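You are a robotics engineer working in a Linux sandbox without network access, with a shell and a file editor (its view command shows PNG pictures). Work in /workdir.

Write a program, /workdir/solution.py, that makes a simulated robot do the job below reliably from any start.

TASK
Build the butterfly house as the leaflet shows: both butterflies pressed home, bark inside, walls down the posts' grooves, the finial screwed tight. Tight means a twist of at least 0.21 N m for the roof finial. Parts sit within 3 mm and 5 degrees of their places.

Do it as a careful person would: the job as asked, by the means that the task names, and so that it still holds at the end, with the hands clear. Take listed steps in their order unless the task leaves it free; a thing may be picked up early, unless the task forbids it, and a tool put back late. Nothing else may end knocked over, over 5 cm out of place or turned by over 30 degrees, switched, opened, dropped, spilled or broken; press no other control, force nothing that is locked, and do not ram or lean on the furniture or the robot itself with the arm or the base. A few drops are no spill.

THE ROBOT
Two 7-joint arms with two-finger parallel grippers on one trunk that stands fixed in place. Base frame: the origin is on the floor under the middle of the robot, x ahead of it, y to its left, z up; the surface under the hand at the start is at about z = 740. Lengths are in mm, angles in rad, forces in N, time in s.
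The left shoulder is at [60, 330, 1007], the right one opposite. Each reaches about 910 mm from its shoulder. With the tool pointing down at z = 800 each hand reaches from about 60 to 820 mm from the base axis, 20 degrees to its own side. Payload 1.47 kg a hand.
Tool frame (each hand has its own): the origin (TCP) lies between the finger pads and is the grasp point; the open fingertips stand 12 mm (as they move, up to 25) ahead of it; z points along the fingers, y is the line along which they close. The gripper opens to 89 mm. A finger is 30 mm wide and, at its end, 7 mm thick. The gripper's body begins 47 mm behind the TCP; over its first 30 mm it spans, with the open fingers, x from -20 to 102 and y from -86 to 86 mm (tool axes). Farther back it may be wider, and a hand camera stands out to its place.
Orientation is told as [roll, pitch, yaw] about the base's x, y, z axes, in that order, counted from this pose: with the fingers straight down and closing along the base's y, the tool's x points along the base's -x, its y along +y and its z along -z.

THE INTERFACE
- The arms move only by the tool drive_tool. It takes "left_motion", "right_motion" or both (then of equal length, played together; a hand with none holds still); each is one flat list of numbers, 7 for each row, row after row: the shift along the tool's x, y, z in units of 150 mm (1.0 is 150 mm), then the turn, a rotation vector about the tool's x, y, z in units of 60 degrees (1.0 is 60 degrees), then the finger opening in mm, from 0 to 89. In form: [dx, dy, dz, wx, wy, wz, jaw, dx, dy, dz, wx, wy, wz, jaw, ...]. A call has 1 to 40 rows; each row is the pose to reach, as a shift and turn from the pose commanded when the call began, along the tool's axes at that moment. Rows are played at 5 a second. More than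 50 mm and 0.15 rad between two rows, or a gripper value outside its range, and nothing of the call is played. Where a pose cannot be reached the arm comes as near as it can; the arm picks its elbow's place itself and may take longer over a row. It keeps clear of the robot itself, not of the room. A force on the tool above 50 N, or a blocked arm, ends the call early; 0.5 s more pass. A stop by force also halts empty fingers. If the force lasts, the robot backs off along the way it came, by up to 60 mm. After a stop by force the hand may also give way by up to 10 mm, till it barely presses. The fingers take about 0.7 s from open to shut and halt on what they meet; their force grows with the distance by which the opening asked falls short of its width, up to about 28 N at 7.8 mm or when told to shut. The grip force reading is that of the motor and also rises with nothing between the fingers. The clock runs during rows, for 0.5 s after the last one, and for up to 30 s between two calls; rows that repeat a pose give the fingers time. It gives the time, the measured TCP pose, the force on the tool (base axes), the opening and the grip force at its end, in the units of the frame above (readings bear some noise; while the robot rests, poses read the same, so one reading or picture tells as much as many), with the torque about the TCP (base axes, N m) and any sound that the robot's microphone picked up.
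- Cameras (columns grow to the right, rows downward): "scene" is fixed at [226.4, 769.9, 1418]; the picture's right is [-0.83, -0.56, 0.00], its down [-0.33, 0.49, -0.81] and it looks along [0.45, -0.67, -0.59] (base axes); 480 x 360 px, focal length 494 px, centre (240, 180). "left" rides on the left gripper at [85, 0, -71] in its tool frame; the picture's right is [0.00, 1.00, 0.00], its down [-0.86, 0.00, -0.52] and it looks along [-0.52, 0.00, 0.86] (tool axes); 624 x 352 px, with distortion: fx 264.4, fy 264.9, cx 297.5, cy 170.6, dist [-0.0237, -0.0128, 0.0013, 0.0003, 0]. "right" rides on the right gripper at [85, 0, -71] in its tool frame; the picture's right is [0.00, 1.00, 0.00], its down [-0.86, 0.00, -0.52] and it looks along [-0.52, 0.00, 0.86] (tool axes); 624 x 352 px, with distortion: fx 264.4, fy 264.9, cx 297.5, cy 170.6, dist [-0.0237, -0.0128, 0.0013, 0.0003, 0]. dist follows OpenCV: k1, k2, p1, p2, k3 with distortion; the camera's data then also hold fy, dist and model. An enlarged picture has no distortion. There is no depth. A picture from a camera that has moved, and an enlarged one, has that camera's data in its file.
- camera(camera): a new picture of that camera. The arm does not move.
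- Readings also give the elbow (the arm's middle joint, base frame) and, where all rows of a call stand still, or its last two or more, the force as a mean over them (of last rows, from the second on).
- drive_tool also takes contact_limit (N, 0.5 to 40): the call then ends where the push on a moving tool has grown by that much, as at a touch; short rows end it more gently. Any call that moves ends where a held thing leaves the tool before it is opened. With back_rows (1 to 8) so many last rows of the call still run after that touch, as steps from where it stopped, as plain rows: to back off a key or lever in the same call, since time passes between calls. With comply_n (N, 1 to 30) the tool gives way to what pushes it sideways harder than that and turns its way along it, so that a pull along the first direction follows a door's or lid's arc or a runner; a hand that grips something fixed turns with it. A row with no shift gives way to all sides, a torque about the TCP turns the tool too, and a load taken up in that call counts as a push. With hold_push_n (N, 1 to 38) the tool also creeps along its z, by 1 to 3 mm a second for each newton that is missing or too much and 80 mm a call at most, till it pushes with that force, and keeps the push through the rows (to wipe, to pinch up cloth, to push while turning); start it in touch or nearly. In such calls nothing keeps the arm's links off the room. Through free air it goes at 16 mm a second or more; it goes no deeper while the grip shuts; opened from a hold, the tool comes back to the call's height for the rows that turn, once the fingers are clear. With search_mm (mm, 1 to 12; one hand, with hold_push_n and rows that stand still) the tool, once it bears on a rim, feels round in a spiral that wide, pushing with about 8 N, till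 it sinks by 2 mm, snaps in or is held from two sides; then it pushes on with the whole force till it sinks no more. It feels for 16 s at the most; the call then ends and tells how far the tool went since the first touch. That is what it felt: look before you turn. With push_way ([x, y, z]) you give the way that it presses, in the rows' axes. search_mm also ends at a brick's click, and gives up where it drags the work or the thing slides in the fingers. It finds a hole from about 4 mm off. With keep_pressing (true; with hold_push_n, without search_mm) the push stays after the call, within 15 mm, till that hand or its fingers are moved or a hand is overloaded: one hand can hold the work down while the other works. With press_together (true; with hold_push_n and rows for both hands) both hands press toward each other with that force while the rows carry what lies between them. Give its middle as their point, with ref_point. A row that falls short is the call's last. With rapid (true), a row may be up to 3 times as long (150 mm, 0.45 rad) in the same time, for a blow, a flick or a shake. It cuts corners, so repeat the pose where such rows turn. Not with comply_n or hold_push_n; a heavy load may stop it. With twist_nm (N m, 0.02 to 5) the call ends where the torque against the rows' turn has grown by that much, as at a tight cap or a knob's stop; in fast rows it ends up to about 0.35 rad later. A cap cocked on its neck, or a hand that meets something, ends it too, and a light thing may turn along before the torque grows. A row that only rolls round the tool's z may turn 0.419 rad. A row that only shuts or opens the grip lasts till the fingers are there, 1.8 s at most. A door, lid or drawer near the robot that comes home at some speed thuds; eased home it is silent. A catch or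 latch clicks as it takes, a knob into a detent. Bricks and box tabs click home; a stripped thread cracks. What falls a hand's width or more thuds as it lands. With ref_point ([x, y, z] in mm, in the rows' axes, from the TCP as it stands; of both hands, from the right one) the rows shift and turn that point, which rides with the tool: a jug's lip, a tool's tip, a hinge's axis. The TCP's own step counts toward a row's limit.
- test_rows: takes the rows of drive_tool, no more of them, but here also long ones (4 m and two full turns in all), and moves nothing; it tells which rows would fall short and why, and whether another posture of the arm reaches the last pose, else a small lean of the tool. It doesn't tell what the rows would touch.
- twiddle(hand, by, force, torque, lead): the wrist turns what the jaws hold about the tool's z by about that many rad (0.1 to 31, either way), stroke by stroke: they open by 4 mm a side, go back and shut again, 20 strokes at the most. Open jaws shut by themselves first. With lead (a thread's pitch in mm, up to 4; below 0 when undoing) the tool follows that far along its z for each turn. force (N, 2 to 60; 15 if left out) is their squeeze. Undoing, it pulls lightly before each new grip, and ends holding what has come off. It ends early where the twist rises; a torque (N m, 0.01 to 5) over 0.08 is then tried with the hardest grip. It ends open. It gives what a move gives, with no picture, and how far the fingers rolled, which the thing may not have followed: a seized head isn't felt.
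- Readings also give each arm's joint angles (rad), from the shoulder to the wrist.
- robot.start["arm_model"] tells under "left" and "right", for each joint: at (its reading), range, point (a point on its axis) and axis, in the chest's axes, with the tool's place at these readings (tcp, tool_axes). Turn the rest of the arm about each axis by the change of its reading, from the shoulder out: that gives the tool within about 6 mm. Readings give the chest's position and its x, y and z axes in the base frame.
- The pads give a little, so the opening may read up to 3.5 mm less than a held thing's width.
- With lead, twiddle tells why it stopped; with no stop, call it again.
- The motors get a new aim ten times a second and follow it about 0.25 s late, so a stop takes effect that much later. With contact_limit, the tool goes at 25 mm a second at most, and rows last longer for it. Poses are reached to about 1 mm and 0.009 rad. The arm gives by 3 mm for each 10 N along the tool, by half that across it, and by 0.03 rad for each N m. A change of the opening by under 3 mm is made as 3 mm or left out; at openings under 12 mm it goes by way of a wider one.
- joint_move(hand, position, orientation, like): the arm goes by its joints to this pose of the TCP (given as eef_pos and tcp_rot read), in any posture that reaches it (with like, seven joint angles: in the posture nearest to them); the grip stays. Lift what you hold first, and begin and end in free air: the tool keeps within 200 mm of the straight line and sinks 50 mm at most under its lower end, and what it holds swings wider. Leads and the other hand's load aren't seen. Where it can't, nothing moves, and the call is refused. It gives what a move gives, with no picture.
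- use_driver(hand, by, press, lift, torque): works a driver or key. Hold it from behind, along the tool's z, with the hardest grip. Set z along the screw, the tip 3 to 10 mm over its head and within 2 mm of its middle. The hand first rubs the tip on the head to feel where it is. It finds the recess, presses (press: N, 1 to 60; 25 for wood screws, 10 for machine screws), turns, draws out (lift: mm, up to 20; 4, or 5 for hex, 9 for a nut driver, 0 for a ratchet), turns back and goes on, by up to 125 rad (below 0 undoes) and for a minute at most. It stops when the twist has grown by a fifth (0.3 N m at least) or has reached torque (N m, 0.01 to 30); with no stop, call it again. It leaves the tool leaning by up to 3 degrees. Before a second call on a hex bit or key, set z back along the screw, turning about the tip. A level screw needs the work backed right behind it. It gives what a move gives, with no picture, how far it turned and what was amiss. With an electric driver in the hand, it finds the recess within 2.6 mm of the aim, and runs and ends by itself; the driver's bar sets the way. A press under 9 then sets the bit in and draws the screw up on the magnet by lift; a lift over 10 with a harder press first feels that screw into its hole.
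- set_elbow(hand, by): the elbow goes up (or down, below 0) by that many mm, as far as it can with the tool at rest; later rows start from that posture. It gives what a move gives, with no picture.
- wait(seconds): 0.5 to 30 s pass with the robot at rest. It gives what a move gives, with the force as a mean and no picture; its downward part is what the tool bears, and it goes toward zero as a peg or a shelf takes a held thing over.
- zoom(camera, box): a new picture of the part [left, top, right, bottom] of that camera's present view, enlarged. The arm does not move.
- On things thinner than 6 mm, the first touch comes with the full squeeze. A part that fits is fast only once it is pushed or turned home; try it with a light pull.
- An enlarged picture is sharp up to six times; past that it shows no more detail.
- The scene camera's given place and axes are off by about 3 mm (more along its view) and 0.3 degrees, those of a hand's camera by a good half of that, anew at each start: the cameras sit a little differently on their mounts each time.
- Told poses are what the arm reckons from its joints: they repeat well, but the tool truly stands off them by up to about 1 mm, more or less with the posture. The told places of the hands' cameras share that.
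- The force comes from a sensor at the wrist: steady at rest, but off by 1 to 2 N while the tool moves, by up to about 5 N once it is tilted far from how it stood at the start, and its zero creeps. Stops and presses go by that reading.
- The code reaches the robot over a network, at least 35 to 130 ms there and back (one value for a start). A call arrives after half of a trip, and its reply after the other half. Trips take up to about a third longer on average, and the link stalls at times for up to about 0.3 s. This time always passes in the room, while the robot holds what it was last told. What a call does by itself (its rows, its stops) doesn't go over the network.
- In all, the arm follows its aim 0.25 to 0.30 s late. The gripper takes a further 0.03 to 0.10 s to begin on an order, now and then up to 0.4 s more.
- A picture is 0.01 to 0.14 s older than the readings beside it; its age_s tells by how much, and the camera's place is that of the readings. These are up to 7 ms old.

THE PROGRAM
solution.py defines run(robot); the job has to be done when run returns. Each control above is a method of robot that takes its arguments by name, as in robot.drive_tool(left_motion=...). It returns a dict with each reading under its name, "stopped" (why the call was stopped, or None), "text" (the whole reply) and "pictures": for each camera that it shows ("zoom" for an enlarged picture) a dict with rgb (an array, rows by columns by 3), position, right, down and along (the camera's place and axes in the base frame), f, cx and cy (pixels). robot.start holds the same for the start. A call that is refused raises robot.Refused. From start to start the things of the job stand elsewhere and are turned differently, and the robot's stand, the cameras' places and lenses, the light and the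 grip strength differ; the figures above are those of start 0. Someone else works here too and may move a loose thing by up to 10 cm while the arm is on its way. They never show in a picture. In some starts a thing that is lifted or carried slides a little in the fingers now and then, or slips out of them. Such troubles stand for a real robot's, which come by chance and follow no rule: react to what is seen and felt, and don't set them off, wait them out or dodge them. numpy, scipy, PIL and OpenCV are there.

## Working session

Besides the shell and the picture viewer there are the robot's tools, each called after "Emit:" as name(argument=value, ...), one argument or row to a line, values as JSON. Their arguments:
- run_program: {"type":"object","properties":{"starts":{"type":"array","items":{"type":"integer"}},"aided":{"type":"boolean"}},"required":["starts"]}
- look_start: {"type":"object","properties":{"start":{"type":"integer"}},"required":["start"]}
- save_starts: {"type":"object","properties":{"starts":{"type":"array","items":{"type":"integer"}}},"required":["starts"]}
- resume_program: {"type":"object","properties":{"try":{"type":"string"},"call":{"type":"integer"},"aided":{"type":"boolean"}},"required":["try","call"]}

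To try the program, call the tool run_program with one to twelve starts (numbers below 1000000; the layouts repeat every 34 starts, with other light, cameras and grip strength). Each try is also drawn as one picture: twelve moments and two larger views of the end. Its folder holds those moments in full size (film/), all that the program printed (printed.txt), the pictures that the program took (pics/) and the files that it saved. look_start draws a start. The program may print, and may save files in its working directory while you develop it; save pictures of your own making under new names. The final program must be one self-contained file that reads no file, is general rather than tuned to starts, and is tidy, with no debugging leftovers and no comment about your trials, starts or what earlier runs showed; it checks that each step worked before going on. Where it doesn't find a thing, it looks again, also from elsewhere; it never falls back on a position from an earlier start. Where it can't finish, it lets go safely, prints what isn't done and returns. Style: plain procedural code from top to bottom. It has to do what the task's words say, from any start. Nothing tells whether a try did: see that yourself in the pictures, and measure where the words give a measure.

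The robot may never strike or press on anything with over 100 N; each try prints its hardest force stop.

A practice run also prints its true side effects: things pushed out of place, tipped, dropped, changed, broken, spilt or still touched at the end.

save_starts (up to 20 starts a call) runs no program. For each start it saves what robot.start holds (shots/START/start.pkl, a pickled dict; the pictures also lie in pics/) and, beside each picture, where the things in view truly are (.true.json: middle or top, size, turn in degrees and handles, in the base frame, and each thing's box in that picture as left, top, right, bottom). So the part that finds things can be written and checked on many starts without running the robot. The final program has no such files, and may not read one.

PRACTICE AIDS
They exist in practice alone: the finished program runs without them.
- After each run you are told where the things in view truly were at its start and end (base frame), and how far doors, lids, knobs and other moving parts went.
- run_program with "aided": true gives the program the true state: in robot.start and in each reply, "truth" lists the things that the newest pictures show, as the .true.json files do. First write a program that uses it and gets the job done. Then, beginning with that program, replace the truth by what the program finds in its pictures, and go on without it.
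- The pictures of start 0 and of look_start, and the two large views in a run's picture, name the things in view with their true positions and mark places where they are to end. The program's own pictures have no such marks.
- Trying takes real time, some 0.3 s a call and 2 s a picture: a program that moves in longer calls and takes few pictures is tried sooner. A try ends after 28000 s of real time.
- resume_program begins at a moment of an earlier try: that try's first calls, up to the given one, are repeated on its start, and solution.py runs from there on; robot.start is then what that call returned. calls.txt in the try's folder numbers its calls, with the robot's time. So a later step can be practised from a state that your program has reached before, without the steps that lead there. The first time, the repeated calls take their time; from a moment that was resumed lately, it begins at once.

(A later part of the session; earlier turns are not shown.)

```bash
cd /workdir && cat src/e_find.py src/f_plan.py
```

```text
# ---------------------------------------------------------------- finding things

# Brightness, red less green and green less blue (logarithms, counted from the bench's wood), and their spreads.
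TINTS = {"wood": (-0.08, -0.01, 0, 0.3, 0.03, 0.04), "ivory": (0.1, -0.11, -0.16, 0.35, 0.04, 0.06),
         "slate": (-0.5, -0.22, -0.25, 0.3, 0.04, 0.04), "pink": (-0.45, 0.41, -0.34, 0.3, 0.08, 0.07),
         "teal": (-0.75, -0.75, -0.12, 0.4, 0.2, 0.08), "yellow": (-0.4, 0.1, 0.9, 0.3, 0.08, 0.3),
         "cedar": (-0.35, 0.25, 0.19, 0.25, 0.05, 0.06), "red": (-0.66, 0.87, -0.07, 0.3, 0.16, 0.08),
         "brown": (-1.2, 0.17, 0.05, 0.4, 0.09, 0.07), "copper": (-0.6, 0.52, 0.45, 0.6, 0.17, 0.22),
         "green": (-0.68, -0.7, 0.45, 0.35, 0.25, 0.17), "navy": (-0.8, -0.33, -0.7, 0.45, 0.18, 0.25),
         "black": (-1.4, -0.05, -0.1, 0.45, 0.08, 0.14)}
MIXES = {"orange": ("copper", "cedar", "black", "brown"), "blue": ("navy", "slate", "black"), "pine": (),
         "black": ("black", "brown"), "copper": ("copper", "cedar"), "wall": ("teal", "pink", "yellow"),
         "paper": ("ivory", "red", "cedar", "brown", "black", "teal", "yellow", "pink")}
WALLS = ("side wall", "back wall", "front wall")
BUTTERFLIES = ("orange butterfly", "blue butterfly")
# For each rack: the kinds that a seat takes, and where such a part sits.
SEATS = {"post rack": [(("post",), pose((x, 0, 9))) for x in POST_SEATS],
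         "wall rack": [(WALLS, pose((x, y, 6.5))) for x, y in WALL_SEATS],
         "bark rack": [(("bark",), yawed(90, (x, 0, 8))) for x in BARK_SEATS]
         + [(BUTTERFLIES, pose((x, 0, 9))) for x in STEM_SEATS]}
STOCKED = {rack: merged([(SHAPES[rack], np.eye(4))] + [(wall_shape("wall", []) if kinds == WALLS else SHAPES[kinds[0]], T)
                                                       for kinds, T in seats if kinds != BUTTERFLIES])
           for rack, seats in SEATS.items()}
# How a loose part may rest: its tilt, its roll about its own axis and how far something props it up.
RESTS = {"cup": ((0, 0, 0), (90, 0, 0), (180, 0, 0)), "finial": ((91, 0, 0), (0, 0, 0), (122, 0, 0)),
         "post": ((90, 0, 0),), "bark": ((90, 0, 0), (90, 90, 0)), **dict.fromkeys(WALLS, ((90, 0, 0),)),
         **dict.fromkeys(BUTTERFLIES, ((80, 0, 0), (75, 180, 0), (70, 90, 0), (70, -90, 0), (180, 0, 0), (105, 0, 0)))}
STATIONS = ((575, 230, 0, 28), (500, 160, 35, 30), (640, 400, -25, 30), (690, 170, 0, 38))


def add_thing(kind):
    NOW["things"].append(dict(kind=kind, pose=None, base=None, held=None, done=False))
    return NOW["things"][-1]


def things_of(*kinds):
    return [t for t in NOW["things"] if t["kind"] in kinds]


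def set_pose(thing, T):
    """Notes where a thing is; whatever sits in it goes along."""
    for other in NOW["things"]:
        if other["base"] is thing:
            other["pose"] = None if T is None else T @ other["seat"]
    thing["pose"] = T


def seat_in(thing, base, T):
    thing.update(pose=T, base=base, seat=inv(base["pose"]) @ T if base else None, held=None)


def blockers(*but):
    return [(SHAPES[t["kind"]]["solids"], t["pose"], 1.0 if not any(t is b["base"] for b in but) else -0.1)
            for t in obstacles(*but) if t["kind"] != "leaflet"]


def resting(kind, tilt, roll, raised):
    """The pose of a part at rest, counted from the spot on the table under its middle."""
    R = rot(X * tilt * DEG) @ rot(Z * roll * DEG)
    middle = R @ SHAPES[kind]["middle"]
    return pose((-middle[0], -middle[1], raised - (SHAPES[kind]["corners"] @ R.T)[:, 2].min()), R)


def twins(kind, T):
    """The poses that look nearly the same as this one."""
    turns = {"floor": [Z * np.pi], "post": [Z * k * np.pi / 2 for k in (1, 2, 3)], "bark rack": [Z * np.pi]}.get(kind, [])
    poses = [T] + [T @ turned(np.eye(4), turn, SHAPES[kind]["middle"]) for turn in turns]
    if T[2, 2] < 0.5 and kind in ("post", "cup", "side wall", "front wall"):
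        poses += [U @ turned(np.eye(4), Y * np.pi, SHAPES[kind]["middle"]) for U in poses]
    return poses


def evidence(view, colours):
    """For each colour a map that is 1 where the picture shows it, -1 on bare wood and 0 where something is known."""
    if "shares" not in view:
        log = np.log((view["smooth"] + 10) / (NOW["wood"][view["hand"]] + 10)).astype(np.float32)
        tint = np.stack([log.mean(-1), log[..., 0] - log[..., 1], log[..., 1] - log[..., 2]], -1)
        likely = {name: (1 + (((tint - np.float32(v[:3])) / np.float32(v[3:])) ** 2).sum(-1) / 6) ** -5 / np.prod(v[3:])
                  for name, v in TINTS.items()}
        total = sum(likely.values()) + 0.3
        view["shares"] = {name: value / total for name, value in likely.items()}
    maps = [1.3 * sum(view["shares"][name] for name in MIXES.get(c, (c,))) - 0.7 * view["shares"]["wood"] - 0.3
            if c != "pine" else 0 * view["shares"]["wood"] for c in colours]
    return np.array(maps)


def unexplained(view, known):
    """A mask of the pixels that show none of the known things."""
    mask = np.ones(view["rgb"].shape[:2], np.uint8)
    for solids, T, _ in known + view["blockers"]:
        for piece in solids:
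            pixels, depth = project(view, at(T, piece["points"]))
            if (depth > 5).sum() > 2:
                cv2.fillConvexPoly(mask, cv2.convexHull(np.rint(pixels[depth > 5].clip(-9000, 9000)).astype(np.int32)), 0)
    return cv2.erode(mask, np.ones((3, 3), np.uint8))


def colour_scorer(model, view, known):
    """A function that rates poses by how well the model's colours fill their patch of the picture, and no more."""
    few = slice(None, None, len(model["skin"]) // 220 + 1)
    skin, normal, area = model["skin"][few], model["normal"][few], model["area"][few]
    colours, index = np.unique(model["colour"][few], return_inverse=True)
    maps = np.pad(evidence(view, colours) * unexplained(view, known), ((0, 0), (1, 1), (1, 1)))

    def score(poses):
        R, place = poses[:, :3, :3], poses[:, None, :3, 3]
        weight = np.maximum((unit((view["eye"] - place) @ R - skin) * normal).sum(-1), 0) * area
        total = 0
        for scale, sign in ((1, 1), (1.6, -0.4)):
            points = (skin.mean(0) + (skin - skin.mean(0)) * scale) @ R.transpose(0, 2, 1) + place
            x, y = np.rint(project(view, points)[0] + 1).clip(0, (maps.shape[2] - 1, maps.shape[1] - 1)).astype(int).T
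            total = total + sign * (maps[index, y.T, x.T] * weight).sum(1)
        return total / weight.sum(1)
    return score, maps[:, 1:-1, 1:-1], skin, index


def candidates(kind, view, known):
    """Likely poses of a thing on the table, with their colour scores."""
    model = STOCKED.get(kind, SHAPES[kind])
    score, maps, skin, index = colour_scorer(model, view, known)
    key = np.argmin([(m > 0.5).mean() + 9 * ((index == k).mean() < 0.1 or m.max() < 0.5) for k, m in enumerate(maps)])
    rows, columns = np.nonzero(maps[key] > 0.5)
    if len(rows) < 4:
        return []
    rays = np.c_[(np.c_[columns, rows] - view["centre"]) / view["f"], np.ones(len(rows))] @ view["from base"][:3, :3]
    spots = view["eye"] + rays * (TABLE + 20 - view["eye"][2]) / np.minimum(rays[:, 2:], -0.01)
    cell, crowd = np.unique(np.rint(spots[:, :2] / model["size"] * 3), axis=0, return_inverse=True, return_counts=True)[1:]
    chance = (spots[:, 0] > 340) * (spots[:, 0] < 1100) * (np.abs(spots[:, 1]) < 850) * np.minimum(1, 25 / crowd[cell])
    if not chance.any():
        return []
    found = []
    for rest in RESTS.get(kind, ((0, 0, 0),)):
        def poses(tries):
            T = np.tile(np.eye(4), (len(tries), 1, 1))
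            T[:, :3, :3], T[:, :2, 3], T[:, 2, 3] = spin(2, tries[:, 2]), tries[:, :2], TABLE
            return T @ resting(kind, *rest)

        tries = np.c_[np.zeros((1500, 2)), RNG.uniform(-np.pi, np.pi, 1500) * (0.2 if kind == "leaflet" else 1)]
        points = np.einsum("nij,nj->ni", poses(tries)[:, :3], np.c_[RNG.choice(skin[index == key], 1500), np.ones(1500)])
        ray = rays[RNG.choice(len(rays), 1500, p=chance / chance.sum())]
        tries[:, :2] = (view["eye"] + ray * (points[:, 2:] - view["eye"][2]) / ray[:, 2:] - points)[:, :2]
        scores = score(poses(tries))
        for _ in range(4):
            best, spread = tries[scores.argmax()], np.array([0.09 * model["size"]] * 2 + [0.25])
            scores[(norm(tries[:, :2] - best[:2]) < 0.3 * model["size"]) & (np.cos(tries[:, 2] - best[2]) > 0.7)] = -9
            for shrink in (1, 0.6, 0.35, 0.2):
                near = best + np.r_[np.zeros((1, 3)), RNG.normal(size=(70, 3)) * spread * shrink]
                rated = score(poses(near))
                best = near[rated.argmax()]
            found.append((rated.max(), poses(best[None])[0], view))
    return found


def close_views(hand, kind, T):
    """An enlarged view of a thing and, if it is large, one of its top."""
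    corners = STOCKED.get(kind, SHAPES[kind])["corners"]
    views = [zoom(hand, at(T, corners), 1.15 + 14 / SHAPES[kind]["size"])]
    if kind in ("post", "bark", *WALLS):
        views.append(zoom(hand, at(T, corners[corners[:, 2] > corners[:, 2].max() - 12]), 1.6))
    return views


def identify(kind, poses, errors, views, known):
    """Of these poses and their twins, the fit that the views bear out best."""
    model = STOCKED.get(kind, SHAPES[kind])
    score = colour_scorer(model, views[0], known)[0]
    fits = [fit_edges(model, T, errors, views, known, searches=2) for U in poses for T in twins(kind, U)]
    for fit in fits:
        fit["colour"] = score(fit["pose"][None])[0]
        fit["merit"] = fit["match"] * min(1, fit["length"] / 300) + 0.4 * min(fit["colour"], 0.7)
    return max(fits, key=lambda fit: fit["merit"])


def is_plain(fit, kind):
    """Whether a fit leaves no doubt that the thing is there."""
    return fit["match"] > 0.55 and fit["colour"] > 0.15 and fit["merit"] > 0.75


def find(thing, views):
    """Looks for a thing in overviews from where the hands stand, and checks the likely places in enlarged views."""
    kind, known = thing["kind"], blockers(thing)
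    size = SHAPES[kind]["size"]
    ranked = sorted((c for view in views for c in candidates(kind, view, known)), key=lambda c: -c[0])
    fits = []
    for _ in range(4):
        if not ranked or ranked[0][0] < 0.2 or (fits and max(f["merit"] for f in fits) > 0.95):
            break
        best, T, view = ranked[0]
        middle = at(T, SHAPES[kind]["middle"])
        same = [c[2] is view and norm(at(c[1], SHAPES[kind]["middle"]) - middle) < 0.3 * size for c in ranked]
        poses = [c[1] for c, near in zip(ranked, same) if near and c[0] > best - 0.3][:6 if size < 100 else 2]
        errors = doubt(3, 4, 7, 1.5) if size < 100 else doubt(4, 0.3, 2, 1.5)
        fits.append(identify(kind, poses, errors, close_views(view["hand"], kind, T), known))
        ranked = [c for c, near in zip(ranked, same) if not near]
    fits = [fit for fit in fits if is_plain(fit, kind)]
    if fits:
        set_pose(thing, max(fits, key=lambda fit: fit["merit"])["pose"])


def read_rack(rack, hands):
    """Finds the parts that stand in a rack's seats."""
    hand = min(hands, key=lambda h: norm(at(tool(h), CAMERA[:3, 3]) - rack["pose"][:3, 3]))
    seats = [(kinds, rack["pose"] @ T) for kinds, T in SEATS[rack["kind"]]]
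    for kinds, T in seats:
        wanted = {t["kind"]: t for t in things_of(*kinds) if t["pose"] is None and t["base"] is None and not t["held"]}
        if not wanted or kinds == BUTTERFLIES or any(norm(t["pose"][:3, 3] - T[:3, 3]) < 8 for t in obstacles()):
            continue
        known = [(SHAPES[rack["kind"]]["solids"], rack["pose"], -0.1)]
        known += [(SHAPES[k[0]]["solids"], U, 1.0) for k, U in seats if U is not T and k == kinds]
        views = close_views(hand, kinds[0], T)
        in_front = [b for b in known[1:] if norm(b[1][:3, 3] - views[0]["eye"]) < norm(T[:3, 3] - views[0]["eye"])]
        kind = max(wanted, key=lambda k: colour_scorer(SHAPES[k], views[0], in_front)[0](T[None])[0])
        fit = identify(kind, [T], doubt(1.2, 1.2, 1, 0.7), views, known[:1] + in_front)
        if fit["match"] > 0.55:
            seat_in(wanted[kind], rack, fit["pose"])


def overview(hand):
    """A view of the bench from a hand; the first one also gauges the camera."""
    if hand not in NOW["gauged"]:
        error = mount_error(take_view(hand, (130, 200, 470, 352)))
        if error is not None:
            NOW["mount"][hand] = error
            NOW["gauged"].add(hand)
    view = take_view(hand, (45, 0, 555, 288))
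    if hand not in NOW["wood"]:
        bench = np.array(list(itertools.product(range(430, 850, 10), range(-550, 550, 10), [TABLE])))
        pixels = project(view, bench)[0]
        x, y = pixels[in_picture(view, pixels) & ~hidden(bench, view["eye"], view["blockers"])].astype(int).T
        NOW["wood"][hand] = np.median(view["smooth"][y, x], axis=0)
    return view


def look_for_lost():
    """Looks over the bench, from more and more places, until every thing's pose is known."""
    def lost():
        return [t for t in NOW["things"] if t["pose"] is None and t["base"] is None and not t["held"]]

    hands = [hand for hand in HANDS if not load(hand)]
    for x, y, heading, lean in STATIONS:
        if not lost():
            break
        for hand in sorted(HANDS, key=lambda h: SIDE[h] * tool(h)[1, 3]):
            if hand in hands:
                if NOW["gap"][hand] < 89:
                    set_gap(hand, 89)
                go_to(hand, leaning((x, SIDE[hand] * y, 1150), SIDE[hand] * heading, lean, 180))
            else:
                park(hand)
        views = [overview(hand) for hand in hands]
        for thing in lost():
            if thing["kind"] in ("leaflet", "floor", *SEATS):
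                find(thing, views)
        for rack in things_of(*SEATS):
            if rack["pose"] is not None:
                read_rack(rack, hands)
        for thing in lost():
            if thing["kind"] not in ("leaflet", "floor", *SEATS):
                find(thing, views)
    return not lost()


# ---------------------------------------------------------------- choosing grasps and places to change grip

# A handle: its centre, the axis along which the jaws close, the width there, and pairs of the tool's lean about that
# axis and how far the fingertips go past the centre.
HANDLES = {
    "floor": [((0, 0, 222), rot(Z * a * DEG) @ X, 6, ((0, 20), (20, 20), (-20, 20))) for a in (60, 90, 120)],
    "post": [((0, 0, 147), axis, 20, [(side * lean, depth) for lean, depth in ((0, 16), (22, 14), (45, 12), (65, 2), (90, 7))
                                      for side in (-1, 1) if lean or side > 0]) for axis in (X, Y)],
    **dict.fromkeys(WALLS, [((0, 0, 138), X, 80, ((0, 9), (20, 7), (40, 5), (60, 5))), ((0, 0, 130), X, 80, ((90, 1.5),))]),
    "bark": [((0, 0, 111), X, 40, ((0, 14), (20, 13), (35, 12), (50, 10), (70, 10), (90, 3))),
             ((10, 0, 112), Y, 10, ((35, 10), (50, 10), (70, 10)))],
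    "roof": [((0, 0, 60), X, 32, ((0, 10), (20, 6), (35, 2)))],
    "cup": [((0, 0, 22), X, 30, ((0, 7), (20, 2), (45, 2), (90, 10), (135, 2)))],
    "finial": [((0, 0, 11), X, 28.6, ((0, 8), (70, 7), (90, 8), (110, 7), (130, 3))),
               ((0, 0, 15), X, 28.6, ((30, 5), (45, 2), (60, 4)))],
    **dict.fromkeys(BUTTERFLIES, [((0, 4, 54), X, 47.5, [(lean, 8) for lean in range(-100, 81, 20)]),
                                  ((0, 0, 33), X, 14, ((-90, 6), (90, 6), (-110, 5))),
                                  ((0, 1, 52), Y, 33.5, ((0, 12), (-20, 12), (20, 12)))]),
}
SYMMETRY = {**dict.fromkeys(WALLS, 2), "bark": 2, "roof": 4, "cup": 12, "finial": 12}
BACK_OFF = 60


@functools.cache
def grasps(kind):
    """The ways to hold a part: the tool's pose in the part's frame, the openings, and how awkward that is."""
    found = []
    for centre, axis, width, leans in HANDLES[kind]:
        for (lean, depth), side in itertools.product(leans, (1, -1)):
            if lean == 0 and side < 0 and kind in SYMMETRY:
                continue
            z = rot(axis * lean * DEG) @ -Z
            H = pose(centre + z * (depth - tip_reach(width)), np.c_[np.cross(side * axis, z), side * axis, z])
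            foot = at(inv(H @ CAMERA), (0, 0, 0))
            hidden_foot = abs(foot[1]) > 0.6 * foot[2] or unit(at(H, CAMERA[:3, 3]))[2] > np.cos(12 * DEG)
            found.append(dict(tool=H, width=width, open=min(89, round(width) + 14), lean=abs(lean),
                              cost=abs(lean) / 25 + 1.5 * hidden_foot))
    return found


def spot(kind, T, base, sunk, drops=(0,)):
    """A place for a part: its alike poses, what it sits in and how deep. Drops are heights to let it slide from."""
    turns = np.arange(0, 360, 360 / SYMMETRY.get(kind, 1))
    if len(turns) > 4 and abs(T[2, 2]) < 0.8:
        turns = np.add.outer((0, 180), (0, -12, 12, -24, 24)).ravel() - np.arctan2(T[2, 0], T[2, 1]) / DEG
    return dict(poses=[T @ yawed(turn) for turn in turns], base=base, sunk=sunk, drops=drops)


def alike(kind, T, other):
    """Of the poses that are as good as T, the one nearest to another pose."""
    step = 360 / SYMMETRY.get(kind, 1) if SYMMETRY.get(kind, 1) <= 4 else 0.1
    R = (inv(T) @ other)[:2, :2]
    return T @ yawed(round(np.arctan2(R[1, 0] - R[0, 1], R.trace()) / DEG / step) * step)


def tool_path(grasp, T, rise):
    """The tool's poses at a part, backed off from it and raised with it."""
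    U = T @ grasp["tool"]
    return [U, U @ pose((0, 0, -BACK_OFF)), shifted(U, rise * Z)]


def room_for(grasp, path, others):
    """The least room that the gripper has along such a path."""
    there, back, raised = path
    opened = np.array([shifted(there, k * (back - there)[:3, 3]) for k in (0, 0.3, 0.6, 1)])
    shut = np.array([shifted(there, k * (raised - there)[:3, 3]) for k in (0, 0.15, 0.5, 1)])
    room = clearance(placed(opened[0], gripper_balls(grasp["open"])), others, 6.0)
    if room > 0:
        room = min(clearance(placed(poses, gripper_balls(gap)), others, 6.0).min()
                   for poses, gap in ((opened, grasp["open"]), (shut, round(grasp["width"]))))
    return room


def way_at(thing, place, hand, grasp):
    """The best way for a hand to take or leave a part at a place with a grasp, or None."""
    others, ways = obstacles(thing), []
    for T in place["poses"]:
        if (T @ grasp["tool"])[2, 2] > 0.2:
            continue
        for drop in place["drops"]:
            path = tool_path(grasp, shifted(T, drop * Z), place["sunk"] + 20 - drop)
            if not within_reach(hand, path):
                break
            room = room_for(grasp, path, others)
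            if room > 0:
                arm = reach(hand, path, others)
                if arm:
                    ways.append(dict(hand=hand, grasp=grasp, pose=T, drop=drop, postures=arm[0], place=place,
                                     cost=arm[1] + grasp["cost"] / 2 + 2 / (room + 1) + drop / 20))
                break
    return cheapest(ways)


def cost(chain):
    return sum(way["cost"] for way in chain)


def cheapest(ways):
    return min(filter(None, ways), key=lambda way: way["cost"], default=None)


def resting_places(thing, *reserved):
    """Free seats in the racks and free spots on the table where a part can be put down and taken anew."""
    kind, others, places = thing["kind"], obstacles(thing) + list(reserved), []
    yaws = range(0, 360, {"post": 90, **dict.fromkeys(BUTTERFLIES, 45)}.get(kind, 360))
    for rack in things_of(*SEATS):
        for kinds, seat in SEATS[rack["kind"]] if rack["pose"] is not None else ():
            T = rack["pose"] @ seat
            if kind in kinds and all(norm((t["pose"] - T)[:3, 3]) > 8 for t in others):
                places += [spot(kind, T @ yawed(yaw), rack, 20 - seat[2, 3]) for yaw in yaws]
    if kind in ("cup", "finial", "roof", *BUTTERFLIES):
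        rests = [] if kind in BUTTERFLIES else [resting(kind, 0, 0, 0)]
        if thing["pose"][2, 2] < 0.8:
            lying = resting(kind, *max(RESTS[kind], key=lambda r: resting(kind, *r)[2, :3] @ thing["pose"][2, :3]))
            rests += [yawed(yaw) @ lying for yaw in range(0, 360, 45)]
        grid = np.array(list(itertools.product(range(470, 700, 30), range(-450, 451, 30), [TABLE + 100])))
        size = SHAPES[kind]["size"] / 2
        room = clearance(np.c_[grid - 75 * Z, np.full(len(grid), size)][:, None], others, 70.0, -np.inf)
        merit = np.where(room > 15, room - np.abs(grid[:, 1]) / 20 - np.abs(grid[:, 0] - 560) / 10, -np.inf)
        for _ in range(4):
            if np.isfinite(merit.max()):
                best = grid[merit.argmax()]
                merit[norm(grid - best) < 130] = -np.inf
                places += [spot(kind, shifted(rest, best - 100 * Z), None, 0) for rest in rests]
    return places


def will_do(kind, grasp):
    """Whether a grasp serves for a part's last move: the finial is turned, a butterfly pressed."""
    return grasp["lean"] == 0 if kind == "finial" else grasp["width"] == 33.5 if kind in BUTTERFLIES else True


def moves_to(thing, places):
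    """All single moves that bring a part to one of these places."""
    here = spot(thing["kind"], thing["pose"], thing["base"], 15)
    picks = filter(None, (way_at(thing, here, hand, grasp) for hand in HANDS for grasp in grasps(thing["kind"])))
    return [(pick, drop) for pick in picks for place in places
            for drop in [way_at(thing, place, pick["hand"], pick["grasp"])] if drop]


def route(thing, goal, most=3):
    """The cheapest way, in so many moves at most, to bring a part to its goal: a list of (way to take, way to leave)."""
    kind = thing["kind"]
    places = [spot(kind, thing["pose"], thing["base"], 15), goal]
    holds = list(itertools.product(HANDS, range(len(grasps(kind)))))

    @functools.cache
    def way(place, hold):
        return way_at(thing, places[place], hold[0], grasps(kind)[hold[1]])

    def extended(wanted):
        longer = {}
        for place in range(2, len(places)):
            arrivals = [chain + [way(place, hold)] for hold, chain in chains.items() if way(place, hold)]
            for hold in wanted if arrivals else ():
                if way(place, hold):
                    chain = min(arrivals, key=cost) + [way(place, hold)]
                    longer[hold] = min(longer.get(hold, chain), chain, key=cost)
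        return longer

    last = [hold for hold in holds if will_do(kind, grasps(kind)[hold[1]]) and way(1, hold)]
    ends = chains = {hold: [way(0, hold)] for hold in holds if last and way(0, hold)}
    if most > 1 and chains and not any(hold in chains for hold in last):
        places += resting_places(thing)
        ends = extended(last)
        if most > 2 and not ends:
            chains = extended([hold for hold in holds if hold not in chains and hold not in last])
            ends = extended(last)
    chain = min((ends[hold] + [way(1, hold)] for hold in last if hold in ends), key=cost, default=[])
    return list(zip(chain[::2], chain[1::2]))


# The leaflet's steps. A seat: the kind of part, its pose on the floor and how deep it goes in.
STEPS = (
    [("cup", pose((0, -98, 8)), 12), ("orange butterfly", pose((-52, -108, 9.5)), 11), ("blue butterfly", pose((52, -108, 9.5)), 11)],
    [("bark", yawed(90, (x, 0, 8)), 12) for x in (-19, 19)],
    [("post", yawed(yaw) @ pose((-45, -45, 9)), 11) for yaw in (0, 90, 180, 270)],
    [("side wall", yawed(90, (x, 0, 20)), 150) for x in (-45, 45)] + [("back wall", pose((0, 45, 20)), 150)],
    [("front wall", pose((0, -45, 20)), 150)],
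    [("roof", pose((0, 0, 163)), 81)],
    [("finial", pose((0, 0, 233)), 11)],
)


def goal_for(seat, floor):
    kind, T, sunk = seat
    return spot(kind, floor["pose"] @ T, floor, sunk, (23, 28, 34) if kind in WALLS else (0,))
```

```bash
cd /workdir && cat src/g_hands.py src/h_build.py
```

```text
# ---------------------------------------------------------------- taking and leaving a part

# Where a hand looks from at the rod, as the part that it holds will hide it; along the tool's axes.
PEEKS = {"roof": ((0, 140, -10), (0, -140, -10)), "finial": ((0, 0, -30),)}
ROD_END = list(itertools.product((-25, 25), (-25, 25), (205, 250)))


def members(base):
    return [t for t in NOW["things"] if t["base"] is base]


def model_of(thing):
    """A thing's model, together with whatever sits in it."""
    parts = [(SHAPES[t["kind"]], t["seat"]) for t in members(thing)]
    return merged([(SHAPES[thing["kind"]], np.eye(4))] + parts) if parts else SHAPES[thing["kind"]]


def held_blockers(*but):
    return [(SHAPES[t["kind"]]["solids"], tool(t["held"]) @ t["grip"], 2.0)
            for t in NOW["things"] if t["held"] and not any(t is b for b in but)]


def refit(thing, views, shift=2.0):
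    """Fits a thing anew near its noted pose. Tells whether it is there."""
    model, known = model_of(thing), blockers(thing, *members(thing)) + held_blockers()
    tilt = 0.25 if thing["kind"] in ("floor", "roof", *SEATS) else 1.5 if thing["pose"][2, 2] > 0.9 else 3
    best = None
    for wider in (1, 3):
        errors = doubt(shift * wider, tilt, wider * min(5, 300 / model["size"]), 1.2)
        fit = fit_edges(model, thing["pose"], errors, views, known, searches=2)
        best = fit if best is None or fit["match"] > best["match"] + 0.03 else best
        if best["match"] > 0.75:
            break
    if best["match"] > 0.55:
        set_pose(thing, best["pose"])
        if thing["base"]:
            seat_in(thing, thing["base"], best["pose"])
    return best["match"] > 0.55


def refit_held(thing, views):
    """Fits the pose of a part in the fingers. Tells whether it is there."""
    U = tool(thing["held"])
    axes = np.kron(np.eye(2), U[:3, :3])
    best = None
    for wider in (1, 4):
        errors = axes @ np.diag([1.5 * wider, 1, 1.5 * wider, 0.7 * DEG, 2 * wider * DEG, 1.5 * DEG])
        fit = fit_edges(SHAPES[thing["kind"]], U @ thing["grip"], errors, views, blockers(), at(U, (0, 0, 14)), 2)
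        best = fit if best is None or fit["match"] > best["match"] + 0.03 else best
        if best["match"] > 0.75:
            break
    if best["match"] > 0.45:
        thing["grip"] = inv(U) @ best["pose"]
    return best["match"] > 0.45


def steer(hand, goal, **options):
    """Moves the tool so that it will read this pose."""
    return glide(hand, goal @ inv(tool(hand)) @ NOW["aim"][hand], **options)


def trim(hand, goal, point):
    """Steers the tool until a point that it carries is where it would be with the tool at this pose."""
    for _ in range(3):
        steer(hand, goal, speed=40)
        rest()
        if norm((at(tool(hand), point) - at(goal, point))[:2]) < 0.5:
            break


def holds(hand, width):
    return abs(float(reading(hand, "finger_gap")) - width) < 3.5


def take(thing, way, watched):
    """Looks at a part from close by, grips it and lifts it. Tells whether it was still where the plan had it."""
    hand, grasp, kind = way["hand"], way["grasp"], thing["kind"]
    park(OTHER[hand], watched)
    set_gap(hand, grasp["open"])
    travel(hand, way["postures"][1])
    if not refit(thing, close_views(hand, kind, thing["pose"])):
        lose(thing)
        return False
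    T = alike(kind, thing["pose"], way["pose"])
    there, back, raised = path = tool_path(grasp, T, way["place"]["sunk"] + 20)
    if apart(back, tool(hand))[0] > 12 or room_for(grasp, path, obstacles(thing)) < -0.5:
        return False
    steer(hand, there @ pose((0, 0, -35)))
    if not glide(hand, there, contact_limit=5):
        glide(hand, back)
        raise Trouble(f"the fingers met something on the way to the {kind}")
    set_gap(hand, 0)
    if not holds(hand, grasp["width"]):
        set_gap(hand, grasp["open"])
        glide(hand, back)
        raise Trouble(f"the fingers missed the {kind}")
    grip = inv(tool(hand)) @ T
    thing.update(held=hand, grip=grip, grasp=grasp, base=None)
    glide(hand, raised, speed=80)
    if not holds(hand, grasp["width"]):
        lose(thing)
        raise Trouble(f"the {kind} slipped out of the fingers")
    return True


def lose(thing):
    thing.update(held=None, base=None)
    set_pose(thing, None)


def foot_of(kind, T):
    corners = SHAPES[kind]["corners"]
    return at(T, corners[corners[:, 2] < 15])


def watch(hand, points):
    """Takes a free hand to where its camera sees these points best, across the other camera's line of sight."""
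    middle, known = points.mean(0), blockers() + arm_blockers(OTHER[hand])
    across = unit(at(tool(OTHER[hand]), CAMERA[:3, 3]) - middle)

    def merit(T):
        eye = at(T, CAMERA[:3, 3])
        return (1 - hidden(points, eye, known).mean()) * min(1, 1.3 * norm(np.cross(unit(eye - middle), across)))

    stands = [facing((x, SIDE[hand] * y, 1120), middle) for x, y in ((420, 490), (640, 380), (330, 260), (680, 170), (500, 100))]
    now = merit(tool(hand)) * (unit(middle - tool(hand)[:3, 3]) @ (tool(hand) @ CAMERA)[:3, 2] > 0.95)
    for T in sorted(stands, key=merit, reverse=True):
        if now > 0.7 or merit(T) < now + 0.15:
            break
        if clearance(placed(T, riders(hand)), obstacles() + arm_things(OTHER[hand]), 60.0) > 50:
            with contextlib.suppress(Trouble):
                go_to(hand, T)
                break


def side_view(hand, base, points):
    """A view of a seat from the other hand, its camera's place set right by what the seat is in."""
    view = zoom(hand, points, 1.3)
    known = blockers(base, *members(base)) + held_blockers()
    fit = fit_edges(model_of(base), base["pose"], doubt(2.5, 0.25, 0.25), [view], known, points.mean(0), 2)
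    if fit["match"] < 0.5 or fit["length"] < 200:
        return []
    from_base = view["from base"] @ fit["pose"] @ inv(base["pose"])
    return [dict(view, eye=inv(from_base)[:3, 3], **{"from base": from_base})]


def line_up(thing, way, seat):
    """Brings a held part right over its seat, by sight. Returns the seat's pose."""
    hand, kind, base, sunk = way["hand"], thing["kind"], way["place"]["base"], way["place"]["sunk"]
    for _ in range(3):
        rest()
        now = tool(hand) @ thing["grip"]
        joint = np.r_[foot_of(kind, now), foot_of(kind, now) - 25 * Z]
        views = [zoom(hand, np.r_[joint, at(now, SHAPES[kind]["corners"])], 1.1)]
        if base:
            if SHAPES[kind]["size"] > 100:
                views.append(zoom(hand, joint, 1.4))
            if kind not in PEEKS:
                check_base(base, views + [zoom(hand, at(base["pose"], SHAPES[base["kind"]]["corners"][:8]), 1.1)])
            watch(OTHER[hand], np.r_[foot_of(kind, now), foot_of(kind, now) + 15 * Z, foot_of(kind, now) - 9 * Z])
            views += [dict(view, stand=views[0]["stand"]) for view in side_view(OTHER[hand], base, joint)]
        if not refit_held(thing, views):
            raise Trouble(f"the {kind} does not sit in the fingers as it should")
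        now = tool(hand) @ thing["grip"]
        T = alike(kind, base["pose"] @ seat if base else seat, now)
        path = tool_path(held_grasp(thing), shifted(T, way["drop"] * Z), sunk + 20 - way["drop"])
        if apart(shifted(T, (sunk + 20) * Z), now)[0] > 40 or room_for(held_grasp(thing), path, obstacles()) < -1.5:
            raise Trouble(f"the {kind} has to be brought to its place anew")
        hover = shifted(T, (sunk + 10) * Z)
        if apart(hover, now)[0] < 4 and apart(hover, now)[1] < 2:
            break
        steer(hand, hover @ inv(thing["grip"]), speed=60)
    return T


def press(hand, force, rows=8, **options):
    """Pushes straight down with a force."""
    order("drive_tool", **{hand + "_motion": ([0.0] * 6 + [float(NOW["gap"][hand])]) * rows}, hold_push_n=force,
          push_way=(-tool(hand)[2, :3]).tolist(), **options)
    NOW["aim"][hand] = tool(hand)


def lower(thing, way, T):
    """Lowers a held part into its seat; where it meets the rim, it tries again a little to the side."""
    hand, sunk, drop = way["hand"], way["place"]["sunk"], way["drop"]

    def move(height, aside, **options):
        return steer(hand, shifted(T, (*aside, height)) @ inv(thing["grip"]), **options)

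    def offset():
        return (tool(hand) @ thing["grip"] - T)[:3, 3]

    if not sunk:
        move(-6, (0, 0), speed=12, contact_limit=3)
        return offset()[2] < 5
    sight = unit((T[:3, 3] - at(tool(hand), CAMERA[:3, 3]))[:2])
    for along, across in ((0, 0), (1.2, 0), (-1.2, 0), (0.5, 1.2), (-0.5, -1.2), (2.4, 0), (-2.4, 0)):
        aside = along * sight + across * sight[::-1] * (-1, 1)
        trim(hand, shifted(T, (*aside, sunk + 3)) @ inv(thing["grip"]), thing["grip"][:3, 3])
        move(sunk - 5, aside, speed=5, contact_limit=3)
        if offset()[2] > sunk - 3:
            press(hand, 6, 5)
        if offset()[2] < sunk - 3:
            break
    else:
        return False
    if thing["kind"] == "finial":
        return True
    if offset()[2] > drop + 12:
        move(drop + 6, offset()[:2], contact_limit=5)
    move(drop or -1.5, offset()[:2], speed=8, contact_limit=4)
    for _ in range(3):
        if offset()[2] > drop + 2.5:
            press(hand, 8, 5)
    return offset()[2] < drop + 3


def check_base(base, views):
    if not refit(base, views):
        lose(base)
        raise Trouble(f"the {base['kind']} is not where it was")


def held_grasp(thing):
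    return dict(thing["grasp"], tool=inv(thing["grip"]))


def let_go(thing, base, T):
    """Opens the fingers, draws them back and looks where the part has come to rest."""
    hand = thing["held"]
    set_gap(hand, thing["grasp"]["open"])
    seat_in(thing, base, T)
    glide(hand, NOW["aim"][hand] @ pose((0, 0, -BACK_OFF - 25 * (thing["kind"] in WALLS))), speed=100)
    if not refit(thing, close_views(hand, thing["kind"], T)):
        lose(thing)


def carry(thing, way):
    """Carries a held part to a place and lowers it. Returns its pose there."""
    hand, base = way["hand"], way["place"]["base"]
    seat = inv(base["pose"]) @ way["pose"] if base else way["pose"]
    hover = shifted(way["pose"], (way["place"]["sunk"] + 20) * Z) @ inv(thing["grip"])
    if base and thing["kind"] in PEEKS:
        arms = [(follow(hand, way["postures"][2:], hover @ pose(peek)), peek) for peek in PEEKS[thing["kind"]]]
        travel(hand, min(arms, key=lambda arm: strain(arm[0])[0])[0][0])
        check_base(base, [zoom(hand, at(base["pose"], corners), 1.2) for corners in (model_of(base)["corners"], ROD_END)])
        steer(hand, shifted(alike(thing["kind"], base["pose"] @ seat, way["pose"]), (way["place"]["sunk"] + 20) * Z)
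              @ inv(thing["grip"]), speed=120)
    else:
        travel(hand, follow(hand, way["postures"][2:], hover)[0])
    T = line_up(thing, way, seat)
    if not lower(thing, way, T):
        steer(hand, shifted(T, (way["place"]["sunk"] + 20) * Z) @ inv(thing["grip"]), speed=60)
        raise Trouble(f"the {thing['kind']} would not go in")
    return T


def push_down(thing, top, force):
    """Pushes on a part's top with the shut fingertips. Returns how high that top then stands in the part's frame."""
    finger = dict(tool=pose((0, 0, top + tip_reach(0)), DOWN), width=0, open=0, cost=0)
    place = dict(poses=[thing["pose"] @ yawed(turn) for turn in range(0, 360, 30)], sunk=0, drops=(0,))
    ways = [way_at(thing, dict(place, poses=[T]), hand, finger) for T in place["poses"] for hand in HANDS]
    way = min(filter(None, ways), default=None,
              key=lambda way: way["cost"] + norm(way["postures"][1] - reading(way["hand"], "joint angles")))
    if way is None:
        raise Trouble(f"no hand can press on the {thing['kind']}")
    hand, there = way["hand"], way["pose"] @ finger["tool"]
    park(OTHER[hand])
    set_gap(hand, 0)
    travel(hand, way["postures"][1])
    steer(hand, shifted(there, 30 * Z))
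    steer(hand, shifted(there, -4 * Z), speed=20, contact_limit=3)
    NOW["heard"] = ""
    for part in (0.5, 0.75, 1):
        if "snap" not in NOW["heard"]:
            press(hand, part * force)
    press(hand, 4)
    sunk = (there - tool(hand))[2, 3]
    steer(hand, shifted(there, BACK_OFF * Z), speed=100)
    return top - sunk


# ---------------------------------------------------------------- the job

TIGHT = 0.3
SMALL = ("cup", "finial", *BUTTERFLIES)


def sits(thing, seat, floor):
    """Whether a part is in this seat of the floor."""
    if thing["base"] is not floor or thing["kind"] != seat[0]:
        return False
    distance, angle = apart(alike(seat[0], seat[1], thing["seat"]), thing["seat"])
    return distance < 3 and angle < 4


def open_seats(step, floor):
    return [seat for seat in step if not any(t["done"] and sits(t, seat, floor) for t in NOW["things"])]


def next_route(seats, floor, most=3):
    """The part to move next, its seat and its route. Parts that can go straight to a seat come first."""
    for moves in (1, most):
        for seat in seats:
            routes = [(thing, seat, route(thing, goal_for(seat, floor), moves))
                      for thing in things_of(seat[0]) if not thing["done"] and thing["pose"] is not None]
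            routes = [r for r in routes if r[2]]
            if routes:
                return min(routes, key=lambda r: sum(map(cost, r[2])))
    return None


def in_the_way(floor, T):
    """The small parts that lie where the floor would."""
    return [t for t in obstacles(floor) if t["kind"] in SMALL and t["base"] is None
            and clearance(placed(t["pose"], part_balls(t["kind"])), [dict(floor, pose=T)], 20.0, -np.inf) < 14]


def move_aside(thing, reserved):
    """The best move that puts a part out of the way, if it can be so that it is ready for its last move."""
    last = [(hand, grasp) for hand in HANDS for grasp in grasps(thing["kind"]) if will_do(thing["kind"], grasp)]
    places = resting_places(thing, reserved)
    ready = [place for place in places if any(way_at(thing, place, *hold) for hold in last)]
    return min(moves_to(thing, ready) or moves_to(thing, places), key=cost, default=None)


def rehearse(floor, T):
    """Plans the job with the floor at this pose. Returns how many seats would stay open, and the moves that lay it there."""
    saved, moves, missed = [dict(t) for t in NOW["things"]], [], 0
    for thing in in_the_way(floor, T) + [floor] if T is not floor["pose"] else ():
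        move = move_aside(thing, dict(floor, pose=T)) if thing is not floor \
            else min(moves_to(floor, [spot("floor", T, None, 0)]), key=cost, default=None)
        if move is None:
            missed = np.inf
            break
        moves.append((thing, *move))
        seat_in(thing, move[1]["place"]["base"], move[1]["pose"])
    for step in STEPS if not missed else ():
        while found := next_route(open_seats(step, floor), floor):
            seat_in(found[0], floor, T @ found[1][1])
            found[0]["done"] = True
        missed += len(open_seats(step, floor))
    for thing, state in zip(NOW["things"], saved):
        thing.update(state)
    return missed, moves


def floor_spots(floor):
    """Spots for the floor, those first at which both hands can work well."""
    outline = part_balls("floor")[part_balls("floor")[:, 2] > 15][::3]
    grid = np.array(list(itertools.product(range(490, 620, 10), range(-200, 221, 15), range(-180, 180, 10))))
    poses = np.array([yawed(yaw, (x, y, TABLE)) for x, y, yaw in grid])
    balls = placed(poses, outline)
    room = clearance(balls, [t for t in obstacles(floor) if t["kind"] not in SMALL], 70.0, -np.inf)
    costs = np.abs(grid[:, 0] - 530) / 25 + np.abs(np.abs(grid[:, 2]) - 90) / 20 + 60 / room.clip(1) \
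        + norm(poses[:, :3, 3] - floor["pose"][:3, 3]) / 150 + norm(poses[:, :3, 0] - floor["pose"][:3, 0]) / 3
    for thing in obstacles(floor):
        if thing["kind"] in SMALL:
            costs += 1.5 * (clearance(balls, [thing], 20.0, -np.inf) < 15)
    costs[(room < 10) | (balls[..., 0].min(1) < 410)] = np.inf
    while np.isfinite(costs.min()):
        best = poses[costs.argmin()]
        yield best
        costs[(norm(poses[:, :3, 3] - best[:3, 3]) < 35) & (poses[:, :3, 0] @ best[:3, 0] > 0.93)] = np.inf


def site_floor(floor):
    """Lays the floor where the hands can reach all of the house. Tells whether it lies so."""
    missed, moves = rehearse(floor, floor["pose"])
    best = (missed + 0.5 * (floor["pose"][0, 3] > 595), moves)
    for T in itertools.islice(floor_spots(floor), 12):
        if best[0] > 0:
            best = min(best, rehearse(floor, T), key=lambda option: option[0])
    for thing, pick, drop in best[1]:
        if not take(thing, pick, drop["pose"][:3, 3]):
            return False
        let_go(thing, drop["place"]["base"], carry(thing, drop))
        if thing["pose"] is None or apart(thing["pose"], drop["pose"])[0] > 12:
            return False
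    return True


def screw_on(thing, T):
    """Turns the finial down the rod until it is tight."""
    hand = thing["held"]
    press(hand, 3, 5)
    for _ in range(4):
        reply = order("twiddle", hand=hand, by=31, force=15, torque=TIGHT, lead=1.0)
        log("TWIDDLE", reply["text"][:600])
        NOW["aim"][hand] = tool(hand)
        if reply["stopped"]:
            break
    return True


def make_move(seats, floor):
    """Takes one part one move nearer to its seat."""
    found = next_route(seats, floor)
    if found is None:
        raise Trouble("no part can be brought to its seat")
    thing, seat, ((pick, drop), *later) = found
    kind = thing["kind"]
    if not take(thing, pick, drop["pose"][:3, 3] + drop["place"]["sunk"] * Z):
        return
    T = carry(thing, drop)
    firm = later or kind != "finial" or screw_on(thing, T)
    let_go(thing, drop["place"]["base"], T)
    if not later and thing["pose"] is not None:
        if kind in BUTTERFLIES:
            top = push_down(thing, 55, 38)
            log("PUSHED", top, NOW["heard"])
            firm = "snap" in NOW["heard"]
        thing["done"] = bool(firm) and sits(thing, seat, floor)


def set_down(thing):
    """Puts a held part down wherever it can rest."""
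    hand = thing["held"]
    thing["pose"] = tool(hand) @ thing["grip"]
    way = cheapest(way_at(thing, place, hand, held_grasp(thing)) for place in resting_places(thing))
    if way is None:
        raise Trouble(f"there is no place for the {thing['kind']}")
    let_go(thing, way["place"]["base"], carry(thing, way))


def recover():
    """Gets the hands free and every thing's pose known again."""
    for hand in HANDS:
        thing = load(hand)
        if thing and not holds(hand, thing["grasp"]["width"]):
            lose(thing)
    look_for_lost()
    for hand in HANDS:
        if load(hand):
            set_down(load(hand))


def attempt(action, *arguments):
    try:
        recover()
        return action(*arguments)
    except Trouble as trouble:
        print(f"{trouble}; trying again")
        return False


def build():
    """Works through the leaflet. Returns the seats that are left open."""
    floor = things_of("floor")[0]
    for _ in range(4):
        if attempt(site_floor, floor):
            break
    for number, step in enumerate(STEPS):
        for _ in range(4 * len(step) + 6):
            if open_seats(step, floor):
                attempt(make_move, open_seats(step, floor), floor)
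        if open_seats(step, floor):
            return [seat for later in STEPS[number:] for seat in open_seats(later, floor)]
    return []
```

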